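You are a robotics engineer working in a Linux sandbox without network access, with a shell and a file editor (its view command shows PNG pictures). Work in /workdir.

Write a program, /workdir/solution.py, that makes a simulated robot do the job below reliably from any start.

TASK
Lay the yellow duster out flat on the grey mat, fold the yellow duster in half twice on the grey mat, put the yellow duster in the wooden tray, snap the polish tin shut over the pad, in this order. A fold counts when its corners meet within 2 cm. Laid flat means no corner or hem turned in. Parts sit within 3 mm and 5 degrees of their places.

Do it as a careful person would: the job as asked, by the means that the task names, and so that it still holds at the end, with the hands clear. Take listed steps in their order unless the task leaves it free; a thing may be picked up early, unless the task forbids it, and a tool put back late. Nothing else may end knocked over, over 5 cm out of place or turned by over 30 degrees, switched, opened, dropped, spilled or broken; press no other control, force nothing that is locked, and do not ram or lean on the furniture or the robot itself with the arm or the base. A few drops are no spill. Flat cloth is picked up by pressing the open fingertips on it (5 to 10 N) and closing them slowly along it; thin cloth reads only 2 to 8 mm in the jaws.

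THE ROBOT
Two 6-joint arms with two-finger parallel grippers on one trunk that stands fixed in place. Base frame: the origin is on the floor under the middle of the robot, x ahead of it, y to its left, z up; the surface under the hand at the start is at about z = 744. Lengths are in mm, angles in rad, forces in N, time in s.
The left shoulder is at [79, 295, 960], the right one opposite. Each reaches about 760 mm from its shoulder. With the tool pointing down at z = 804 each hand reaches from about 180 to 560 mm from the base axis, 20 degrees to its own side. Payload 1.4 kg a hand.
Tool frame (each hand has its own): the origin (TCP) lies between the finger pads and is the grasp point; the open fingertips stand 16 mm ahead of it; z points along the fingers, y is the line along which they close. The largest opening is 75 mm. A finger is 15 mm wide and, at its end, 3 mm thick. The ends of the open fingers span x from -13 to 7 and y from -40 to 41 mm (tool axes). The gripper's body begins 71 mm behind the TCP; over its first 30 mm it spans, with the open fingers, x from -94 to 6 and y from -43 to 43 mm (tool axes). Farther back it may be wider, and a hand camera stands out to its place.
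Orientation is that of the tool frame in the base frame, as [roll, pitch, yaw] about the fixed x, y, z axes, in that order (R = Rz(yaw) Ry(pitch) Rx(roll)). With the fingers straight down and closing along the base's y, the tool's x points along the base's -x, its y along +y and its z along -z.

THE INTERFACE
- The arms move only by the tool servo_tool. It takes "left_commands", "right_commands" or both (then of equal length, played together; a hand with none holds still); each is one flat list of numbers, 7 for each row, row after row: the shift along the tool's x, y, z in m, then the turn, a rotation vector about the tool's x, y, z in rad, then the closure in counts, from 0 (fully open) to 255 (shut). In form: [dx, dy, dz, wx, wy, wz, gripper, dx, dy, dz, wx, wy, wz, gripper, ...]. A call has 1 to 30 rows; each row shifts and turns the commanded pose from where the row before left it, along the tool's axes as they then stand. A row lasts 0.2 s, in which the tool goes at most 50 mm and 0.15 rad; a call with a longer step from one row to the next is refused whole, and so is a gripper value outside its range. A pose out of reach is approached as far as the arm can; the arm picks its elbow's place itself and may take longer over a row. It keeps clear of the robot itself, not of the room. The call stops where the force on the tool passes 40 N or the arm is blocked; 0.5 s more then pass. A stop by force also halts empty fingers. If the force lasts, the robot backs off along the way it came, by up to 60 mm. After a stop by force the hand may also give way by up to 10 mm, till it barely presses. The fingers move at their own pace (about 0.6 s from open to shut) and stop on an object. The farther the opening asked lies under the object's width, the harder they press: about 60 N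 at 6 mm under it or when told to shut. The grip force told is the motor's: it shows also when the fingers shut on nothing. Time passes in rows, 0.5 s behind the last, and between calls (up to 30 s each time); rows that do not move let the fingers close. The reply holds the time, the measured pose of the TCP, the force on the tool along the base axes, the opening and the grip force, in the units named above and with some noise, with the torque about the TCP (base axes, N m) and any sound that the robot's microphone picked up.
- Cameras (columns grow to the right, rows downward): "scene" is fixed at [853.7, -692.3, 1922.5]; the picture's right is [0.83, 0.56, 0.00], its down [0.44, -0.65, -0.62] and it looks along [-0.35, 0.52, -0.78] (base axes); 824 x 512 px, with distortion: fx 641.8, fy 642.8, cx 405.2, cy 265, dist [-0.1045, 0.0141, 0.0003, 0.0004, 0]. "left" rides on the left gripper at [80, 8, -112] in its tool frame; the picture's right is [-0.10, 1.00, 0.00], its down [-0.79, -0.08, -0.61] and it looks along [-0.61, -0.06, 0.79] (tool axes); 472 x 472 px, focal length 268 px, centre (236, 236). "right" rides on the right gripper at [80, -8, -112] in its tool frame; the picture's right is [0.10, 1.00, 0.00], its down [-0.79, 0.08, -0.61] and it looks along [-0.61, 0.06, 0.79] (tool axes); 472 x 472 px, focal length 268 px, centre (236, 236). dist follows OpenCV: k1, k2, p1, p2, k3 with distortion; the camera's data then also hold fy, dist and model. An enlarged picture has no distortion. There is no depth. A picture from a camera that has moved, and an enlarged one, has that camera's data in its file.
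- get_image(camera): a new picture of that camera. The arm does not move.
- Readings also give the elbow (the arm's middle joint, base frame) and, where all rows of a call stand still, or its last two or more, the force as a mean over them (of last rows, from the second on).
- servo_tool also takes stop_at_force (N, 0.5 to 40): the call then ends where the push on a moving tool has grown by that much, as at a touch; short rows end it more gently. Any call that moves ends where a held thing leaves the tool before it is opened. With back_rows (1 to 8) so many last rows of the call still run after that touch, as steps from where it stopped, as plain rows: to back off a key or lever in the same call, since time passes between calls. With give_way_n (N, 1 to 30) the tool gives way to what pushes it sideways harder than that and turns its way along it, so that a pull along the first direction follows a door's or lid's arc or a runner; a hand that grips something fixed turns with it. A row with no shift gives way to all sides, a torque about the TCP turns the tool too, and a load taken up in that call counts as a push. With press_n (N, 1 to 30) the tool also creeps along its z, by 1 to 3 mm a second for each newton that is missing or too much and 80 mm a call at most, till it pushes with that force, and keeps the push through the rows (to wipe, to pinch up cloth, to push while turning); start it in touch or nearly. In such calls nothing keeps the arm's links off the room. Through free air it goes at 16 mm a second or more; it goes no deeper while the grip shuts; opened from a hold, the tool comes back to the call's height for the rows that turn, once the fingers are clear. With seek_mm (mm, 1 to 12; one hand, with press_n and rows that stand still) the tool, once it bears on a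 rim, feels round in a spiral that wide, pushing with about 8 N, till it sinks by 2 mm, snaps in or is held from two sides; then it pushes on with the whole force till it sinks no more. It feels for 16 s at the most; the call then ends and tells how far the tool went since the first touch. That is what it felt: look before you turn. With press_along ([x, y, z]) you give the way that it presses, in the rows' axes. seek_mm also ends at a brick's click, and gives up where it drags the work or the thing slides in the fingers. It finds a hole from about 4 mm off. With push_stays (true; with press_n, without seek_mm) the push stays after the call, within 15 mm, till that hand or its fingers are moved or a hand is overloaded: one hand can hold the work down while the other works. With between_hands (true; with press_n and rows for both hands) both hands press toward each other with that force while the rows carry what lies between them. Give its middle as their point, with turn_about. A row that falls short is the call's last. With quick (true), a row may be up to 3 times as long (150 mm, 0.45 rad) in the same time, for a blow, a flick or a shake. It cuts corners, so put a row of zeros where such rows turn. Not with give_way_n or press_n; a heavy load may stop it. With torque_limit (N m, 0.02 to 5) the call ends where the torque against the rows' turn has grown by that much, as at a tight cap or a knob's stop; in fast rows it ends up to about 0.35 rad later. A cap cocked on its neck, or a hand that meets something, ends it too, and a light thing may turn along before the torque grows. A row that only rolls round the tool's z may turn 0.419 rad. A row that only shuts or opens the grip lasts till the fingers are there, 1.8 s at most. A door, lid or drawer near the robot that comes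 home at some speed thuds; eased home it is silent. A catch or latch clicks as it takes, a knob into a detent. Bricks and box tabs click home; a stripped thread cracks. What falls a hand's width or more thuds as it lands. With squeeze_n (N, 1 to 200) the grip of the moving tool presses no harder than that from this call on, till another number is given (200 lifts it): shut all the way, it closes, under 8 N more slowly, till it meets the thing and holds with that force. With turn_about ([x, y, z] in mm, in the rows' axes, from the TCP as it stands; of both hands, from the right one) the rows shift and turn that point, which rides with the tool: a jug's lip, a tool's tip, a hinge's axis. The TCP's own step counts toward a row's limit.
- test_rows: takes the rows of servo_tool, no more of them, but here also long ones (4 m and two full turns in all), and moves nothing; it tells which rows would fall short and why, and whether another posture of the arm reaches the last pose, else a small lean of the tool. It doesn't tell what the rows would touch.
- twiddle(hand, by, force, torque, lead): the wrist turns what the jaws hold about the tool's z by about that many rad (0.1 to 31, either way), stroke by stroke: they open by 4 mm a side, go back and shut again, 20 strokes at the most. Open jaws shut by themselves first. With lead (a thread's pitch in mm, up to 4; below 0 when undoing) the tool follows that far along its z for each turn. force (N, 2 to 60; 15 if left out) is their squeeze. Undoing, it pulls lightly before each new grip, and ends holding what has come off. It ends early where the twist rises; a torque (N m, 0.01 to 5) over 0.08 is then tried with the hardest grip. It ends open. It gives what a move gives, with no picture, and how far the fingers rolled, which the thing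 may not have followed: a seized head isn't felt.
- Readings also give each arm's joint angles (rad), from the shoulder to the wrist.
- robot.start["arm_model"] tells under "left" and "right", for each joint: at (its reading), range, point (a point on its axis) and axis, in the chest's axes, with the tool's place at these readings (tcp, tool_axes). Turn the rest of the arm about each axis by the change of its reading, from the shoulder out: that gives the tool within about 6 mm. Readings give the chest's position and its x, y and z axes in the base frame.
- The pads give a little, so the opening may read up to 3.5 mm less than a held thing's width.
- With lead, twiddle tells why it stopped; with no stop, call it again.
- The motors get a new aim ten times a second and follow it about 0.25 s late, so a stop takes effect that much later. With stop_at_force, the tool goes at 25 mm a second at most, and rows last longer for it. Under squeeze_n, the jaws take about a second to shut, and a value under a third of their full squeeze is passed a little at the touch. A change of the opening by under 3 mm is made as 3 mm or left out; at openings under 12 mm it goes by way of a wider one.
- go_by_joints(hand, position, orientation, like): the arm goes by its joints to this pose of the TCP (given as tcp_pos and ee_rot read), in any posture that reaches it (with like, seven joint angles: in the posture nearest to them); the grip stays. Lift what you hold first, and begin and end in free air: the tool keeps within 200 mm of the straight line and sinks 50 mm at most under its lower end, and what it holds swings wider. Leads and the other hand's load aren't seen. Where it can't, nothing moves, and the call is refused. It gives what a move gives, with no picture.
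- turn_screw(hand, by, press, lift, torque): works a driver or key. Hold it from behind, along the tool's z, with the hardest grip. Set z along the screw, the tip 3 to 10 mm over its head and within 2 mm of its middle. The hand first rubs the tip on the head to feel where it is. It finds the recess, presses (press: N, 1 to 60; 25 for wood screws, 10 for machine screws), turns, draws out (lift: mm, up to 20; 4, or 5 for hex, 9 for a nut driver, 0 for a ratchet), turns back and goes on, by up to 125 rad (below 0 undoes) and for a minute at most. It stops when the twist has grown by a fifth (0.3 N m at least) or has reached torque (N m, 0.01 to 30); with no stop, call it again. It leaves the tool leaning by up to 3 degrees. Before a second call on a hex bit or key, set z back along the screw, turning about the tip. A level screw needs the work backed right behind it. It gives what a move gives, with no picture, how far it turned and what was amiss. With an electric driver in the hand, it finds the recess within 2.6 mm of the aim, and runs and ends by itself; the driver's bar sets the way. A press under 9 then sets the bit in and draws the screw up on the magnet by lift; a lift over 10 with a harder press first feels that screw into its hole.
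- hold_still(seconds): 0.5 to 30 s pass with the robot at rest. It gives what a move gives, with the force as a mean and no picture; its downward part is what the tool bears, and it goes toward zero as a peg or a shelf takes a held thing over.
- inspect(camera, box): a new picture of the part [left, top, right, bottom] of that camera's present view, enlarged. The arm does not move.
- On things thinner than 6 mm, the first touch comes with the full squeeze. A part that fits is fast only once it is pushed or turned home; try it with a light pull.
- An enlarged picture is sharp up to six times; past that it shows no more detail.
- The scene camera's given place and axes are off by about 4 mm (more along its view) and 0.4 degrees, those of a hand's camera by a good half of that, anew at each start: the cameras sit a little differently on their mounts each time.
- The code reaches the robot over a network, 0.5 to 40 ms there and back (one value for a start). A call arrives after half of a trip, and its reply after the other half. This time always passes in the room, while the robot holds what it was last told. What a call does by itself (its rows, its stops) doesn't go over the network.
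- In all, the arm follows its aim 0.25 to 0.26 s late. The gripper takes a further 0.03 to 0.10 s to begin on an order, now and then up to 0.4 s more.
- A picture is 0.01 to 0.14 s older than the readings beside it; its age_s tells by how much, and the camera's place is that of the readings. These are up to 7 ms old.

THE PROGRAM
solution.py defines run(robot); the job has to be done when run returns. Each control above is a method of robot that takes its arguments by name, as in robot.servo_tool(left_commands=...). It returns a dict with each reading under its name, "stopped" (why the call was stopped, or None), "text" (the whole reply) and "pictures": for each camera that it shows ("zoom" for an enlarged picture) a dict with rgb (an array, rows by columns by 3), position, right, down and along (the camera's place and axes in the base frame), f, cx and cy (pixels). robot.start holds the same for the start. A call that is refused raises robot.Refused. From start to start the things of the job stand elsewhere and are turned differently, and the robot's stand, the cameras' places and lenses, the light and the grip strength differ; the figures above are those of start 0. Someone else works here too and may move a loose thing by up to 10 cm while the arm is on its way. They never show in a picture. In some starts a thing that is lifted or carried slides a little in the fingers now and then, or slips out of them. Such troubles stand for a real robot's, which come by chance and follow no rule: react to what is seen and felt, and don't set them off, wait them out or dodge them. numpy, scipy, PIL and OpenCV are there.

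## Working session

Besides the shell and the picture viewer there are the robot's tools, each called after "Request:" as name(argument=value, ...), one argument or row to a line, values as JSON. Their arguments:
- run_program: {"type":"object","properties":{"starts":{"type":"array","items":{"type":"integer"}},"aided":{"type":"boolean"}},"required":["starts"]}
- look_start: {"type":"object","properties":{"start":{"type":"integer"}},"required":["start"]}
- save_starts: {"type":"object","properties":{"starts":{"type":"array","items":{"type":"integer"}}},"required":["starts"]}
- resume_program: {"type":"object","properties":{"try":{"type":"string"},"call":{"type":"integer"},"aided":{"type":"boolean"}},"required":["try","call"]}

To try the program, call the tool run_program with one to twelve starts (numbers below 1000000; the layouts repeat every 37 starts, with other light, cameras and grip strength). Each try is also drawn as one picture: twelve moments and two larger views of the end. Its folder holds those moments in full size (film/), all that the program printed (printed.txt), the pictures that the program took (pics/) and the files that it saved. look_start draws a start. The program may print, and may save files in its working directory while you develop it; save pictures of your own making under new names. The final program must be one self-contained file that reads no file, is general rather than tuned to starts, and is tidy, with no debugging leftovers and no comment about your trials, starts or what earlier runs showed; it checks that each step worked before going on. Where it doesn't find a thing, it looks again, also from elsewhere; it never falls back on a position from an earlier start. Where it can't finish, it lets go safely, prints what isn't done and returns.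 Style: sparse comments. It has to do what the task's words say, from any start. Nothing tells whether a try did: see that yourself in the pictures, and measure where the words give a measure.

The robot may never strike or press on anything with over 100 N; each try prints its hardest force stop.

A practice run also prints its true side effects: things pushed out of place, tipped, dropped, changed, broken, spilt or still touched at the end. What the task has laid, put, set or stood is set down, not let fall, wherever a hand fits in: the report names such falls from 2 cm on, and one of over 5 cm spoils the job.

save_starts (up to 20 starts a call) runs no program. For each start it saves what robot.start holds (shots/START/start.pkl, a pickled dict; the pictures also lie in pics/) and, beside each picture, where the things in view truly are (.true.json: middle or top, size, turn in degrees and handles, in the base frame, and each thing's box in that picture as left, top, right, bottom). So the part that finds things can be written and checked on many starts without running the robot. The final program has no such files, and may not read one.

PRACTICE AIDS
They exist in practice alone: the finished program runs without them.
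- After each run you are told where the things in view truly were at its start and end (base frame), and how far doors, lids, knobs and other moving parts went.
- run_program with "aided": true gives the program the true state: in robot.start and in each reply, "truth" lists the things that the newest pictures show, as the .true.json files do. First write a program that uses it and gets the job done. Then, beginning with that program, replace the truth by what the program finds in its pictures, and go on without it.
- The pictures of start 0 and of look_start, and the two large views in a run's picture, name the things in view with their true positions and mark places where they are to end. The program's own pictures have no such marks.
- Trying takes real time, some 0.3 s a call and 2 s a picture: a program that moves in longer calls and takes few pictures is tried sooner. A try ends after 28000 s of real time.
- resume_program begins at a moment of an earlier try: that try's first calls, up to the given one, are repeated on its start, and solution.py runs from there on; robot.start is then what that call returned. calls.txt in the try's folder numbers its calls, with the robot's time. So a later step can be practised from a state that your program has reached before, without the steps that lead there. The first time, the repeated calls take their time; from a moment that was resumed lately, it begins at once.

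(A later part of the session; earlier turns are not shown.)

```bash
cd /workdir; cat src/40_bench.py src/50_hands.py
```

```text
# ---------------------------------------------------------------- the workplace

ARM_SPREAD = vec(*[0.03] * 6, *[6] * 3, *[0.004] * 3, *[2] * 3)
PARKED = {LEFT: (vec(330, 330, 1040), tool(0, 0.2), OPEN), RIGHT: (vec(330, -330, 1040), tool(0, 0.2), OPEN)}
STAY = (None, None, None)


class Bench:
    """The robot at the table, and where the mat lies."""

    def __init__(self, robot):
        self.rig = Rig(robot)
        self.mat = self.work = None
        self.usual = {}

    def find_mat(self):
        rig = self.rig
        for attempt in range(3):
            view = rig.masked(View(rig.picture(SCENE)), SCENE)
            rough = rough_mat(view)

            def model(x):
                return [(view.moved(turn(x[:3]), view.position, x[3:6]), Frame(rough.origin + x[6:8], rough.yaw + x[8]))]

            fit, support = fit_to_rim(model, vec(*[0.005] * 3, *[4] * 3, 30, 30, 0.1), (14, 6, 3), 0.5)
            if support >= 25:
                rig.scene_error, self.mat = fit[:6], model(fit)[0][1]
                rig.mat, self.work = self.mat, Frame((0, 0), self.mat.yaw)
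                return
            rig.go({hand: (tip + [-70, 0, 60 * attempt], R, grip) for hand, (tip, R, grip) in PARKED.items()})
        raise Setback('the grey mat is not in sight')

    def calibrate(self):
        """Learns how each arm's readings are off, from several views of the mat's edges."""
        rig = self.rig
        tours = {LEFT: [(170, 200, 300, 0.4), (-20, 250, 240, -0.3), (60, 330, 380, 0.2), (100, 150, 400, -0.3)],
                 RIGHT: [(170, -190, 300, -0.3), (-80, -220, 240, 0.4), (130, 130, 330, 0.0), (60, -150, 420, 0.2)]}
        seen = {hand: [] for hand in HANDS}
        for stops in zip(*tours.values()):
            goals = {}
            for hand, (x, y, height, swing) in zip(tours, stops):
                target = at(self.mat.world((x, y)), MAT_Z)
                goals[hand] = (*rig.viewpoint(hand, target, height, bearing(hand, target) + swing), OPEN)
            rig.move(goals, rest=1)
            for hand in HANDS:
                seen[hand].append((rig.masked(View(rig.picture(hand)), hand), rig.reading(hand)))
        for hand in HANDS:
            def model(x):
                return [(rig.corrected(view, hand, reading, x), self.mat) for view, reading in seen[hand]]

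            errors, support = fit_to_rim(model, ARM_SPREAD, (36, 16, 6, 3), 0.7)
            note('calibrated', hand, np.degrees(errors[:6]), errors[6:9], np.degrees(errors[9:12]), errors[12:], support)
            if support < 80:
                raise Setback("the mat's edges are not in sight")
            rig.errors[hand] = self.usual[hand] = errors

    def sighted(self, hand):
        """The hand's view; the mat's edges in it tell how the arm is off in this posture."""
        rig = self.rig
        view, reading = View(rig.picture(hand)), rig.reading(hand)
        view.hidden = rig.masked(rig.corrected(view, hand, reading, rig.errors[hand]), hand).hidden

        def errors(change):
            return self.usual[hand] + np.r_[change, np.zeros(6)]

        change, support = fit_to_rim(lambda x: [(rig.corrected(view, hand, reading, errors(x)), self.mat)],
                                     vec(*[0.008] * 6, *[2] * 3), (12, 4), 0.7)
        rig.errors[hand] = self.usual[hand] #dev
        before = rig.pose(hand) #dev
        rig.errors[hand] = errors(change * (support >= 20))
        note('  sighted', hand, support, rig.tip(hand) - before[0], 57.3 * before[1] @ turn_between(before[1], rig.pose(hand)[1]))
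        return rig.corrected(view, hand, reading, rig.errors[hand])

    def on_mat(self, points, margin=0):
        return (abs(self.mat.local(points)) < MAT_HALF - margin).all()

    def clears(self, tip, R):
        """Whether the hand keeps off the mat and off what stands beside it."""
        parts = tip + (np.vstack([HAND_BODY, HAND_CAMERA]) - TIP) @ R.T
        side = self.mat.local(parts)[:, 1]
        return (parts[:, 2] - MAT_Z > np.select([side > MAT_HALF[1] + 15, side < -MAT_HALF[1] - 55], [42, 155], 8)).all()

    def overlook(self, hand, point, height=420):
        target = at(point, MAT_Z)
        return (*self.rig.viewpoint(hand, target, height, bearing(hand, target) / 2), OPEN)

    def scene_view(self, xs=(-300, 300), ys=(-290, 520)):
        return self.rig.zoom_on([at(self.mat.world(corner), MAT_Z) for corner in itertools.product(xs, ys)])

    def press(self, hand, goal=STAY, rows=5, force=8, **options):
        """Presses straight down while the rows run."""
        down = [round(float(v), 3) for v in -UP @ self.rig.pose(hand)[1]]
        return self.rig.move({hand: goal}, rows=rows, press_n=force, press_along=down, **options)

    def touch(self, hand, force=8):
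        """Sinks until the fingertips bear on something, and tells at what height."""
        for _ in range(4):
            before = self.rig.tip(hand)[2]
            self.press(hand, force=force)
            if self.rig.force(hand)[2] > force / 2 or abs(self.rig.tip(hand)[2] - before) < 1:
                break
        return self.rig.tip(hand)[2]

    def park(self, hands=HANDS):
        rig = self.rig
        rig.go({hand: [(at(rig.tip(hand), max(rig.tip(hand)[2], 900)), None, None), PARKED[hand]] for hand in hands})


# ---------------------------------------------------------------- pinching and carrying cloth

class Pinch:
    """Where the inner fingertip bears, the way to the outer one and the gap between them.

    The inner fingertip stays in its place as they close, unless the pinch is even.
    """

    def __init__(self, inner, out, gap, even=False, play=0.45, facing=None, thickness=0):
        self.out, self.gap, self.play, self.facing, self.thickness = out, gap, play, facing, thickness
        self.centre = inner + out * gap / 2
        self.slide = 0 if even else gap / 2


def tip_pinch(tip, other=None):
    """A corner is pinched along the hem that leads to the other point; any other tip across the rim."""
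    if other is None or tip.quality < 0.55:
        return Pinch(tip.point + 38 * tip.inward, -tip.inward, 44)
    sign = 1 if across(tip.inward) @ (other - tip.point) > 0 else -1
    along, side = (toward(heading(tip.inward) + way * sign * tip.angle / 2) for way in (1, -1))
    return Pinch(tip.point + 8 * side + 32 * along, -along, 40)


def hem_pinch(corner, along, back):
    """A pinch across the hem that runs along from a corner, with both fingertips on the cloth."""
    return Pinch(corner + HEM_INSET * along + HEM_BITE * back, -back, 42, play=0.15)


def even_pinch(centre, out, gap=40):
    return Pinch(centre - out * gap / 2, out, gap, even=True)


HEM_INSET, HEM_BITE = 10.0, 51.0


class Hands:
    """The two hands at work on cloth."""

    def __init__(self, bench):
        self.bench, self.rig = bench, bench.rig
        self.outer, self.bite = {}, {}

    def pose_for(self, hand, pinch, near=None):
        """A pose with both fingertips on the mat, or None."""
        rig, tip = self.rig, at(pinch.centre, MAT_Z)
        square = heading(pinch.out) + np.pi / 2
        near = next(azimuth for azimuth in (near, pinch.facing, bearing(hand, tip) / 2) if azimuth is not None)

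        def cost(flip, swing, tilt):
            return 1.5 * abs(swing) + abs(tilt - 0.05) + 0.5 * abs(wrap(square + flip + swing - near))

        options = itertools.product((0, np.pi), np.linspace(-pinch.play, pinch.play, 7), np.arange(-0.5, 0.66, 0.05))
        for flip, swing, tilt in sorted(options, key=lambda option: cost(*option)):
            R = tool(square + flip + swing, tilt)
            if rig.reaches(hand, tip, R) and rig.reaches(hand, tip + 60 * UP, R, 0.02) and self.bench.clears(tip, R):
                return tip + at(toward(square + flip + swing), 0) * np.clip(40 * tilt - 3, -8, 4), R
        return None

    def poses_for(self, pinches):
        """A pose for each hand's pinch, or None if the hands cannot take them together."""
        poses = {hand: self.pose_for(hand, pinch) for hand, pinch in pinches.items()}
        return poses if all(poses.values()) and (len(poses) < 2 or clearance(poses) > 55) else None

    def hover(self, poses, height):
        self.rig.go({hand: [(tip + max(height, 130) * UP, R, OPEN), (tip + height * UP, R, OPEN)]
                     for hand, (tip, R) in poses.items()}, rest=1)

    def holds(self, hand):
        return self.rig.grip[hand] > 250 and self.rig.gap(hand) > 1.0

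    def level(self, hand):
        """Rocks the hand until both fingertips bear alike."""
        rig, last = self.rig, 0
        for _ in range(5):
            R = rig.pose(hand)[1]
            uneven = 1000 * rig.torque(hand) @ R[:, 0] / max(rig.force(hand)[2], 6) / (rig.gap(hand) / 2 + 3)
            note('   uneven', float(uneven), 'slope', float(57.3 * R[2, 1]))
            if abs(uneven) < 0.5:
                return
            crossed = last * uneven < 0
            self.bench.press(hand, (None, R @ turn([np.sign(uneven) * (0.011 if crossed else 0.022), 0, 0]), None), rows=2)
            if crossed:
                return
            last = uneven

    def sloped(self, hand, R, thickness, gap):
        """R, rocked so that the outer fingertip is on the mat while the inner one is on the cloth."""
        return R @ turn([self.outer[hand] * min(thickness / (gap + 3), 0.16), 0, 0])

    def gather(self, hand, R, thickness):
        """Closes in steps and moves the hand along, so that the inner fingertip does not drag the top layer."""
        rig = self.rig
        start, wide, out, lead = rig.tip(hand), rig.gap(hand), self.outward(hand), 4.0
        for gap in (*np.linspace(wide, 13, 4)[1:], 0):
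            lag = (wide - max(gap, 4)) / 2 + (rig.tip(hand) - start) @ out
            turned = self.sloped(hand, R, thickness, (gap + rig.gap(hand)) / 2)
            self.bench.press(hand, [(rig.tip(hand) - lead * out, turned, None),
                                    (rig.tip(hand) - (lead + lag) * out, None, closure(gap))], rows=2)
            lag = (wide - rig.gap(hand)) / 2 + (rig.tip(hand) - start) @ out
            note('   gather', rig.gap(hand), 'lead', float(lead), 'lag', float(lag), 'slope', float(-57.3 * self.outer[hand] * rig.pose(hand)[1][2, 1]))
            lead = np.clip(lead + 0.7 * lag, 0, 10)

    def nip(self, hand, pinch, pose):
        """Presses the open fingertips on the cloth and closes them along it."""
        rig = self.rig
        tip, R = pose
        self.outer[hand], self.bite[hand] = np.sign(R[:2, 1] @ pinch.out), pinch.gap
        for height in (30, 6):
            rig.move({hand: (tip + height * UP, self.sloped(hand, R, pinch.thickness, pinch.gap), closure(pinch.gap))}, step=30)
        self.bench.touch(hand)
        err = rig.tip(hand) - tip #dev
        if pinch.thickness:
            self.gather(hand, R, pinch.thickness)
        else:
            self.level(hand)
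            self.bench.press(hand, (rig.tip(hand) - self.outward(hand) * pinch.slide, None, SHUT), rows=7)
        for _ in range(2):
            if rig.grip[hand] < SHUT:
                self.bench.press(hand, (None, None, SHUT), rows=3)
        if rig.grip[hand] < SHUT or rig.gap(hand) > 4:
            rig.move({hand: (None, None, SHUT)})
        note('NIP', hand, '=>', rig.gap(hand), 'at', tip[:2], 'err', err, 'att', attitude(hand, tip, R) * 57.3)
        return self.holds(hand)

    def grasp(self, hand, aim):
        """From the hover, pinches where aim(attempt) sees fit, until the cloth is caught."""
        rig = self.rig
        hover = rig.pose(hand)
        for attempt in range(3):
            pinch = aim(attempt)
            pose = self.pose_for(hand, pinch, attitude(hand, *hover)[2])
            if pose is None:
                break
            if self.nip(hand, pinch, pose):
                return
            rig.move({hand: [(rig.tip(hand) + 20 * UP, None, None), (*hover, OPEN)]}, rest=1)
        raise Setback('the fingers do not catch the duster')

    def lift(self, hands, height):
        self.rig.go({hand: (at(self.rig.tip(hand), MAT_Z + height), None, None) for hand in hands})
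        self.confirm(hands)

    def confirm(self, hands):
        if not all(map(self.holds, hands)):
            raise Setback('the duster slipped out of the fingers')

    def span(self):
        return norm(self.rig.tip(LEFT) - self.rig.tip(RIGHT))

    def stretch(self, most, step=26):
        """Draws the hands apart until the cloth is taut; tells their distance."""
        rig = self.rig
        for _ in range(16):
            self.confirm(HANDS)
            apart = unit(rig.tip(RIGHT) - rig.tip(LEFT))
            pull = (rig.force(LEFT) - rig.force(RIGHT)) @ apart / 2
            if pull > 3 or self.span() > most:
                break
            size = step if pull < 1.5 else step / 2
            rig.move({hand: (rig.tip(hand) + share * size * apart, None, None)
                      for hand, share in zip(HANDS, (-0.35, 0.65))})
        note('stretch', self.span(), float(pull))
        return self.span() - min(3 * max(pull, 0), 14)

    def carry(self, stance, stops, **options):
        """Takes the hands through (x, y, height) in the work frame; stance holds each one's (offset, R)."""
        work = self.bench.work
        self.rig.go({hand: [(at(work.world(vec(x, y) + offset), MAT_Z + height), R, None) for x, y, height in stops]
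                     for hand, (offset, R) in stance.items()}, **options)
        self.confirm(stance)

    def outward(self, hand):
        return at(unit(self.rig.pose(hand)[1][:2, 1]), 0) * self.outer[hand]

    def withdraw(self, hands):
        rig = self.rig
        rig.move({hand: (rig.tip(hand) - 80 * rig.pose(hand)[1][:, 2], None, None) for hand in hands})

    def let_go(self, hands, gap=36, shift=0):
        """Opens just above the table; with a shift, the outer fingertip gives way to the cloth."""
        rig = self.rig
        rig.move({hand: (rig.tip(hand) + shift * self.outward(hand), None, closure(gap)) for hand in hands}, rows=3)
        self.withdraw(hands)

    def smooth_out(self):
        """Opens while pressing, so that the outer fingertips draw the pinched ridge flat."""
        rig = self.rig
        for hand in HANDS:
            self.bench.touch(hand, 6)
        rig.move({hand: (rig.tip(hand) + (self.bite[hand] / 2 + 12) * self.outward(hand), None, closure(self.bite[hand] + 4))
                  for hand in HANDS}, rows=7, press_n=6)
        self.withdraw(HANDS)

    def give_back(self):
        """Lowers whatever cloth is still held onto the mat, and lets go."""
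        rig = self.rig
        holding = [hand for hand in HANDS if self.holds(hand)]
        for hand in set(HANDS) - set(holding):
            rig.move({hand: (None, None, closure(max(rig.gap(hand), 30)))})
            self.bench.park([hand])
        if holding:
            middle = np.mean([rig.tip(hand) for hand in holding], axis=0)
            place = at(self.bench.mat.world(np.clip(self.bench.mat.local(middle), -60, 60)), middle[2])
            place[0] = np.clip(place[0], 380, 520)
            if middle[2] < MAT_Z + 25:
                place = middle
            over = {hand: rig.tip(hand) + place - middle for hand in holding}
            rig.move({hand: [(tip, None, None), (at(tip, MAT_Z + 12), None, None)] for hand, tip in over.items()})
            self.let_go(holding)
```

```bash
cd /workdir; cat src/60_duster.py
```

```text
# ---------------------------------------------------------------- the duster

NEAR_EDGE, RIGHT_EDGE, FAR_EDGE, LEFT_EDGE = range(4)
TRAY_SIDE, TRAY_INSIDE, TRAY_RIM = 240.0, 226.0, 770.0
SIDEWAYS = {LEFT: 1, RIGHT: -1}


class Duster:
    """Spreading, folding and stowing the duster. Places are in the work frame, which is square with the mat."""

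    def __init__(self, bench):
        self.bench, self.rig, self.hands = bench, bench.rig, Hands(bench)
        self.mat_x, self.mat_y = bench.work.local(bench.mat.origin)
        self.near = self.mat_x - MAT_HALF[0]
        self.front = np.clip(290, self.near + 12, self.near + 110)
        self.middle = np.clip(0, self.mat_y - 58, self.mat_y + 58)
        self.chance = np.random.default_rng(0)

    def look(self, *cameras):
        bench = self.bench
        result = Outline(bench.mat, [bench.scene_view() if camera == SCENE else bench.sighted(camera) for camera in cameras])
        show(self.bench, result)
        return result

    def survey(self, x=150):
        spots = {hand: self.bench.work.world((self.front + x, self.middle + 110 * side)) for hand, side in SIDEWAYS.items()}
        self.rig.go({hand: self.bench.overlook(hand, spot) for hand, spot in spots.items()}, rest=1)
        return self.look(SCENE, *HANDS)

    def approach(self, poses, outline, height=70):
        """Hovers over the poses and makes sure that the duster still lies as it did."""
        if not poses:
            raise Setback('the duster is out of reach')
        self.hands.hover(poses, height)
        close = self.look(SCENE, *poses)
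        if close.strayed(outline) > 12:
            raise Setback('the duster has been moved')
        return close

    def corners_seen(self, camera, *guesses):
        """These corners as the camera sees them now."""
        points = [tip.point for tip in self.look(camera).tips() if tip.angle < 2.1]
        return [min(points + [guess], key=lambda point: 18 if point is guess else norm(point - guess)) for guess in guesses]

    def stance(self, span, y):
        """The hands side by side, each turned as the line between them is, as far as its wrist allows."""
        rig, work = self.rig, self.bench.work
        turned = wrap(work.yaw + np.pi / 2 - heading(rig.tip(LEFT) - rig.tip(RIGHT)))
        stance = {}
        for hand, side in SIDEWAYS.items():
            ahead = bearing(hand, work.world((380, y + side * span / 2)))
            azimuth = np.clip(attitude(hand, *rig.pose(hand))[2] + turned, max(ahead, 0) - 1.6, min(ahead, 0) + 1.6)
            stance[hand] = vec(0, side * span / 2), tool(azimuth)
        return stance

    def square_stance(self, span):
        """The hands side by side, closing across the line between them."""
        rig, yaw = self.rig, self.bench.work.yaw
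        return {hand: (vec(0, side * span / 2), tool(yaw + np.pi / 2 * np.sign(wrap(attitude(hand, *rig.pose(hand))[2] - yaw))))
                for hand, side in SIDEWAYS.items()}

    # spreading

    def spread(self, rounds):
        """Hangs the duster from its nearest tips and trails it over the mat until a whole hem shows, then lays it out."""
        lays, fetched = 0, False
        for count in range(rounds):
            outline = self.survey()
            if self.lies_flat(outline):
                return outline
            tips = [tip for tip in outline.tips() if self.bench.on_mat(tip.point + 15 * tip.inward, (4, 6))]
            hem = self.near_hem(outline, tips) if lays < 2 else None
            lays = lays + 1 if hem else 0
            try:
                if hem:
                    self.lay_out(hem, outline)
                    continue
                pair = self.choose_pair(outline, tips, 0.03 * max(count - 4, 0), 0 if fetched else 1.75)
                fetched = pair is None
                if pair:
                    self.trail(pair, outline)
                else:
                    self.fetch(outline, tips, high=count > 0)
            except Setback as setback:
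                note('SETBACK', setback)
                self.hands.give_back()
        raise Setback('the duster does not lie flat')

    def lies_flat(self, outline):
        shape = Rectangle(outline, self.bench.work)
        note('SURVEY', 'lengths', shape.lengths, 'dent', float(shape.dent), 'area', float(outline.area / SIDE ** 2), 'yaw', shape.yaw * 57.3, measure())
        return shape.dent < 10 and shape.misfit(SIDE, SIDE) < 11 and self.bench.on_mat(shape.corners, -4)

    def near_hem(self, outline, tips):
        """Each hand's corner, if a whole hem lies straight on the near side."""
        work = self.bench.work
        for left, right in itertools.permutations([tip for tip in tips if tip.quality > 0.6 and tip.blunt < 7], 2):
            line = right.point - left.point
            hem = Frame(left.point, heading(line))
            along, back = hem.local(outline.rim).T
            front = (along > 20) & (along < norm(line) - 20) & (back < 60)
            if abs(norm(line) - SIDE + 6) < 22 and hem.y @ work.x > 0.8 and front.any() and abs(back[front]).max() < 22:
                return {LEFT: left.point, RIGHT: right.point}
        return None

    def lay_out(self, corners, outline):
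        """Flings the duster out by its near corners and draws it onto the mat."""
        hands, front, y = self.hands, self.front, self.middle
        note('LAY out')
        hem = Frame(corners[LEFT], heading(corners[RIGHT] - corners[LEFT]))
        self.approach(hands.poses_for({hand: hem_pinch(corners[hand], side * hem.x, hem.y)
                                       for hand, side in SIDEWAYS.items()}), outline)
        for hand, side in SIDEWAYS.items():
            hands.grasp(hand, lambda _: hem_pinch(*self.corners_seen(hand, corners[hand]), side * hem.x, hem.y))
        hands.lift(HANDS, 60)
        stance = self.square_stance(SIDE - 2 * HEM_INSET + 13)
        hands.carry(stance, [(500, y, 365)], rest=3)
        snap(self, 'taut')
        fling = ((590, 370), (675, 370), (715, 355), (680, 285), (600, 195), (front + 190, 130))
        hands.carry(stance, [(x, y, height) for x, height in fling], quick=True)
        hands.carry(stance, [(front + HEM_BITE + x, y, height) for x, height in ((26, 50), (-4, 22), (8, 6))], step=40)
        hands.smooth_out()

    def choose_pair(self, outline, tips, whim, least):
        """The two tips that most likely are neighbouring corners and that the hands can take together."""
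        ahead = outline.rim @ self.bench.work.x

        def worth(tip):
            x = tip.point @ self.bench.work.x
            return tip.quality + min(ahead.max() - x, 220) / 400 + 0.3 * (x < ahead.min() + 25) * (tip.angle < 2.3)

        def merit(left, right):
            return (worth(left) + worth(right) + 0.7 * (left.link(right) + right.link(left))
                    + np.interp(norm(left.point - right.point), (170, 340, 420), (0, 0.3, -0.2)) + self.chance.normal(0, whim))

        def uncrossed(left, right):
            forward, aside = left.point - right.point
            return np.hypot(forward, aside) > 170 and aside > (60 if forward < 0 else -0.15 * forward)

        pairs = [(merit(*pair), *pair) for pair in itertools.permutations(tips, 2) if uncrossed(*pair)]
        for score, left, right in sorted(pairs, key=lambda pair: -pair[0])[:20]:
            for others in ((right.point, left.point), (None, None)):
                choice = dict(zip(HANDS, zip((left, right), others)))
                if score > least and self.hands.poses_for({hand: tip_pinch(*aim) for hand, aim in choice.items()}):
                    note('LAY pair', round(score, 2), left.point, right.point, 'q', float(left.quality), float(right.quality), 'links', float(left.link(right)), float(right.link(left)), others[0] is not None)
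                    return choice
        return None

    def take_tips(self, choice, outline):
        """Pinches each hand's (tip, other point) where a close look shows it."""
        close = self.approach(self.hands.poses_for({hand: tip_pinch(*aim) for hand, aim in choice.items()}), outline)
        for hand, (tip, other) in choice.items():
            def aim(attempt):
                tips = (self.look(SCENE, hand) if attempt else close).tips()
                seen = min(tips + [tip], key=lambda found: norm(found.point - tip.point) + 25 * (found is tip))
                seen.quality = tip.quality
                pinch = tip_pinch(seen, other if attempt < 2 else None)
                return pinch if self.hands.pose_for(hand, pinch) else tip_pinch(tip, other)

            self.hands.grasp(hand, aim)
        self.hands.lift(choice, 70)

    def trail(self, choice, outline):
        """Hangs the duster from two tips and draws it away over the mat, so that its free corners lie nearest."""
        hands = self.hands
        self.take_tips(choice, outline)
        span = hands.span()
        y = min(self.middle, self.mat_y + 215 - span / 2)
        hands.carry(self.stance(span - 5, y), [(480, y, 380)])
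        span = hands.stretch(430)
        snap(self, 'taut')
        y, hem = min(self.middle, self.mat_y + 205 - span / 2), max(self.front + 20, 335)
        stops = ((-75, 385), (-60, 335), (100, 215), (275, 135), (285, 14))
        hands.carry(self.stance(span, y), [(hem + x, y, height) for x, height in stops])
        hands.let_go(HANDS)

    def fetch(self, outline, tips, high):
        """Draws the duster across the mat by one tip, to where both hands can get at it."""
        rig, hands, work = self.rig, self.hands, self.bench.work
        goal = work.world((max(self.front, 330) + 130, self.middle - 20))
        way = unit(goal - outline.centre) if norm(goal - outline.centre) > 40 else -work.y
        aims = [(hand, tip) for tip in tips or outline.tips() for hand in HANDS if hands.pose_for(hand, tip_pinch(tip))]
        if not aims:
            raise Setback('the duster is out of reach')
        if high:
            hand, tip = max(aims, key=lambda aim: aim[1].quality + 0.2 * (aim[0] == RIGHT) + self.chance.normal(0, 0.1))
        else:
            hand, tip = max(aims, key=lambda aim: aim[1].point @ way + 60 * ((aim[0] == RIGHT) == (way[1] < 0)))
        note('FETCH', hand, high, tip.point)
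        self.bench.park(set(HANDS) - {hand})
        self.take_tips({hand: (tip, None)}, outline)
        if high:
            x, side = max(self.front + 50, 350), -SIDEWAYS[hand]
            stops = [(x + 60, 0, 400), (x, 150, 400), (x + 50, -40, 200), (x + 130, -190, 70), (x + 140, -200, 12)]
            hands.carry({hand: (vec(0, 0), tool(0))}, [(x, self.mat_y + side * y, height) for x, y, height in stops])
        else:
            end = self.bench.mat.local(rig.tip(hand)[:2] + goal - outline.centre + 80 * way)
            end = self.bench.mat.world(np.clip(end, -190, 190))
            end[0] = np.clip(end[0], 340, 580)
            rig.go({hand: [(at(end, MAT_Z + height), None, None) for height in (70, 12)]})
        hands.let_go([hand])

    # folding

    def fold_once(self, outline):
        """Lifts the duster by the middles of its sides and trails both halves away from the crease."""
        hands, work = self.hands, self.bench.work
        flat = Rectangle(outline, work)
        sides = {LEFT: flat.corners[[0, 3]], RIGHT: flat.corners[[1, 2]]}

        def pinch(hand, near, far):
            out = unit(near - far)
            return even_pinch((near + far) / 2 + SIDEWAYS[hand] * 12 * across(out), out)

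        self.approach(hands.poses_for({hand: pinch(hand, *sides[hand]) for hand in HANDS}), outline, 140)
        for hand in HANDS:
            hands.grasp(hand, lambda _: pinch(hand, *self.corners_seen(hand, *sides[hand])))
        hands.lift(HANDS, 200)
        stance = self.square_stance(SIDE - 2 * 12 + 5)
        crease, y = max(self.near + 16, 340), np.clip(-145, self.mat_y - 62, self.mat_y + 62)
        hands.carry(stance, [(crease + 280, y, 200)], rest=3)
        snap(self, 'half')
        stops = [(265, 160), (205, 130), (60, 40), (30, 16), (16, 7)]
        hands.carry(stance, [(crease + x, y, height) for x, height in stops], step=36)
        hands.let_go(HANDS, 30, 14)
        outline = self.survey(crease + 85 - self.front)
        strip = Rectangle(outline, work)
        note('STRIP', 'lengths', strip.lengths, 'dent', float(strip.dent), 'flat was', flat.lengths, measure())
        if strip.dent > 14 or abs(strip.lengths - [flat.width, flat.depth / 2] * 2).max() > 14:
            fault('the first fold is not neat')
        return outline

    def fold_twice(self, outline):
        """Takes the strip's left corners, draws it toward them and lays them on its right corners."""
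        rig, hands, work = self.rig, self.hands, self.bench.work
        strip = Rectangle(outline, work)
        frame = Frame((0, 0), strip.yaw)

        def pinch(hand, corner):
            inner, facing, out = {LEFT: ((18, -23), -2.5, 2.21), RIGHT: ((-INSET, -BITE), 0.15, 1.72)}[hand]
            return Pinch(corner + frame.world(inner), toward(strip.yaw + out), 41 if hand == LEFT else BITE + 11, play=0.2 if hand == LEFT else 0.05, facing=strip.yaw + facing, thickness=SLOPE)

        def held(*attitudes):
            return {hand: from_attitude(vec(*work.world((x, y)), work.yaw + azimuth)) for hand, (x, y, azimuth) in zip(HANDS, attitudes)}

        def carry(tips, attitudes, stops):
            hands.carry({hand: (work.local(tips[hand]), attitudes[hand]) for hand in tips}, stops, step=36, rest=2)

        raised, low = held((-0.5, -0.56, -2.3), (LEAN, -0.15, 0.3)), held((-0.45, -0.4, -2.75), (LEAN, -0.1, 0.15))
        rig.go({RIGHT: (at(work.world(work.local(strip.centre) + [0, -150]), MAT_Z + 260), tool(work.yaw), None)})
        for hand, index in zip(HANDS, (0, 3)):
            self.approach(hands.poses_for({hand: pinch(hand, strip.corners[index])}), outline, 75)
            hands.grasp(hand, lambda _: pinch(hand, self.look(SCENE, hand).corner(strip.corners[index], strip.inward(index))))
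            if hand == RIGHT: peek(rig, hand, 'nip')
            if hand == LEFT:
                rig.go({LEFT: (rig.tip(LEFT) + 10 * UP, raised[LEFT], None)})
        note('CLEAR', clearance({hand: rig.pose(hand) for hand in HANDS}))
        tips = {hand: rig.tip(hand)[:2] for hand in HANDS}
        drag = min(self.mat_y + 240, 30) - work.local(strip.centre)[1]
        carry(tips, raised, [(0, -25, 45)])
        peek(rig, RIGHT, 'raised', half=130)
        carry(tips, raised, [(0, -25, 70), (0, drag - 133, 220), (0, drag - 150, 165)])
        note('CLEAR', clearance({hand: rig.pose(hand) for hand in HANDS}))
        guesses = strip.corners[[1, 2]] + drag * work.y
        seen = self.look(SCENE)
        ends = [seen.corner(guess, strip.inward(index), 40) for guess, index in zip(guesses, (1, 2))]
        note('ENDS guessed', guesses.ravel(), 'seen', np.ravel(ends), measure())
        tips = {hand: end + frame.world(inset) for hand, end, inset in zip(HANDS, ends, ((14, 28), (-INSET - 2, LAND)))}
        carry(tips, low, [(0, 125, 115), (0, 75, 60)])
        shift = self.look(RIGHT).corner(ends[1], strip.inward(2)) - ends[1]
        note('ENDS shift', shift, measure())
        tips = {hand: tip + shift for hand, tip in tips.items()}
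        carry(tips, low, [(0, 45, 26), (0, 0, 15)])
        rig.settle({hand: (at(tips[hand], MAT_Z + 14), None, None) for hand in HANDS})
        peek(rig, RIGHT, 'laid', half=130)
        peek(rig, LEFT, 'laid', half=130)
        rig.move({LEFT: [(rig.tip(LEFT) - at(10 * frame.y, -2), None, closure(22)), (rig.tip(LEFT) - at(30 * frame.y, -8), None, None)],
                  RIGHT: [(rig.tip(RIGHT) + 3 * UP, None, closure(14)), (rig.tip(RIGHT) - at(40 * frame.y, -5), None, None)]}, rows=3)
        peek(rig, RIGHT, 'freed', half=130)
        hands.withdraw(HANDS)
        hem = np.mean(ends, 0) + shift
        self.iron(ends[1] + shift, frame)
        self.bench.park([RIGHT])
        rig.go({LEFT: self.bench.overlook(LEFT, hem + 90 * work.y, 360)}, rest=1)
        outline = self.look(LEFT)
        pack = Rectangle(outline, work)
        note('PACK', 'lengths', pack.lengths, 'dent', float(pack.dent), 'strip was', strip.lengths, measure())
        closeup(self, outline)
        if pack.dent > 16 or abs(pack.lengths - [strip.width / 2, strip.depth] * 2).max() > 16:
            fault('the second fold is not neat')
        return outline

    def iron(self, corner, frame):
        """Holds the folded duster down near its crease and strokes its corners flat."""
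        rig, bench = self.rig, self.bench
        pin, stroke = (from_attitude(vec(*frame.world((x, y)), frame.yaw + azimuth)) for x, y, azimuth in ((-0.55, -0.45, 0.6), (0.15, -0.2, 0.1)))
        spot = at(corner + frame.world((-22, 130)), MAT_Z)
        rig.go({RIGHT: (at(corner + frame.world((-14, 0)), MAT_Z + 70), stroke, closure(4))})
        peek(rig, RIGHT, 'before', at(corner, 750), half=60)
        rig.go({LEFT: [(at(rig.tip(LEFT), MAT_Z + 90), None, closure(4)), (spot + 90 * UP, pin, None), (spot + 14 * UP, pin, None)]})
        bench.touch(LEFT)
        bench.press(LEFT, force=14, push_stays=True)
        for inset in PASSES:
            start = at(corner + frame.world((-inset, 55)), MAT_Z)
            rig.go({RIGHT: [(start + 50 * UP, stroke, None), (start + 14 * UP, stroke, None)]}, step=30)
            bench.touch(RIGHT, 4)
            bench.press(RIGHT, (rig.tip(RIGHT) - at(80 * frame.y, 0), None, None), rows=10, force=4)
            note('IRON', rig.tip(RIGHT) - start, rig.force(RIGHT), rig.force(LEFT))
            rig.go({RIGHT: (rig.tip(RIGHT) + 60 * UP, None, None)})
            peek(rig, RIGHT, 'after', at(corner, 750), half=60)
        self.hands.withdraw([LEFT])

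    # stowing

    def find_tray(self):
        bench, rig = self.bench, self.rig
        for spot in ((0, 400), (-60, 330), (40, 470)):
            rig.go({LEFT: bench.overlook(LEFT, bench.mat.world(spot), 440)}, rest=1)
            tray = self.tray_in([bench.sighted(LEFT), bench.scene_view()])
            if tray:
                return tray
        raise Setback('the wooden tray is not in sight')

    def tray_in(self, views):
        """The tray's frame, or None."""
        try:
            outline = Outline(Frame(self.bench.mat.world((0, 300)), self.bench.mat.yaw), views, View.wooden, TRAY_RIM - 3, 3)
        except Setback:
            return None
        shape = Rectangle(outline, self.bench.work)
        note('TRAY', shape.centre, shape.lengths, float(shape.dent), true('wooden tray'))
        return Frame(shape.centre, shape.yaw) if shape.misfit(TRAY_SIDE, TRAY_SIDE) < 25 else None

    def stow(self, outline):
        """Takes the folded duster by its crease and trails it over the tray's rim."""
        rig, hands, bench = self.rig, self.hands, self.bench
        pack = Rectangle(outline, bench.work)
        tray = self.find_tray()
        middle, along = pack.middle(LEFT_EDGE)
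        pinch = Pinch(middle + 34 * across(along), -across(along), 46, thickness=4)
        self.approach(hands.poses_for({LEFT: pinch}), outline)
        hands.grasp(LEFT, lambda _: pinch)
        peek(rig, LEFT, 'nip', half=200)
        hands.lift([LEFT], 50)
        peek(rig, LEFT, 'lifted', half=200)
        tray = self.tray_in([bench.scene_view()]) or tray
        stops = [(-165, 55), (-120, 75), (55, 75), (72, 12)]
        rig.go({LEFT: [(at(tray.world((0, y)), MAT_Z + height), tool(tray.yaw), None) for y, height in stops]}, step=30)
        hands.confirm([LEFT])
        peek(rig, LEFT, 'down', half=200)
        hands.let_go([LEFT], 30, 8)
        rig.go({LEFT: bench.overlook(LEFT, tray.origin, 380)}, rest=1)
        outline = self.look(LEFT)
        tray = self.tray_in(outline.views) or tray
        pack = Rectangle(outline, tray)
        note('STOWED', 'lengths', pack.lengths, 'dent', float(pack.dent), 'reach', tray.local(outline.rim).min(0), tray.local(outline.rim).max(0), measure())
```

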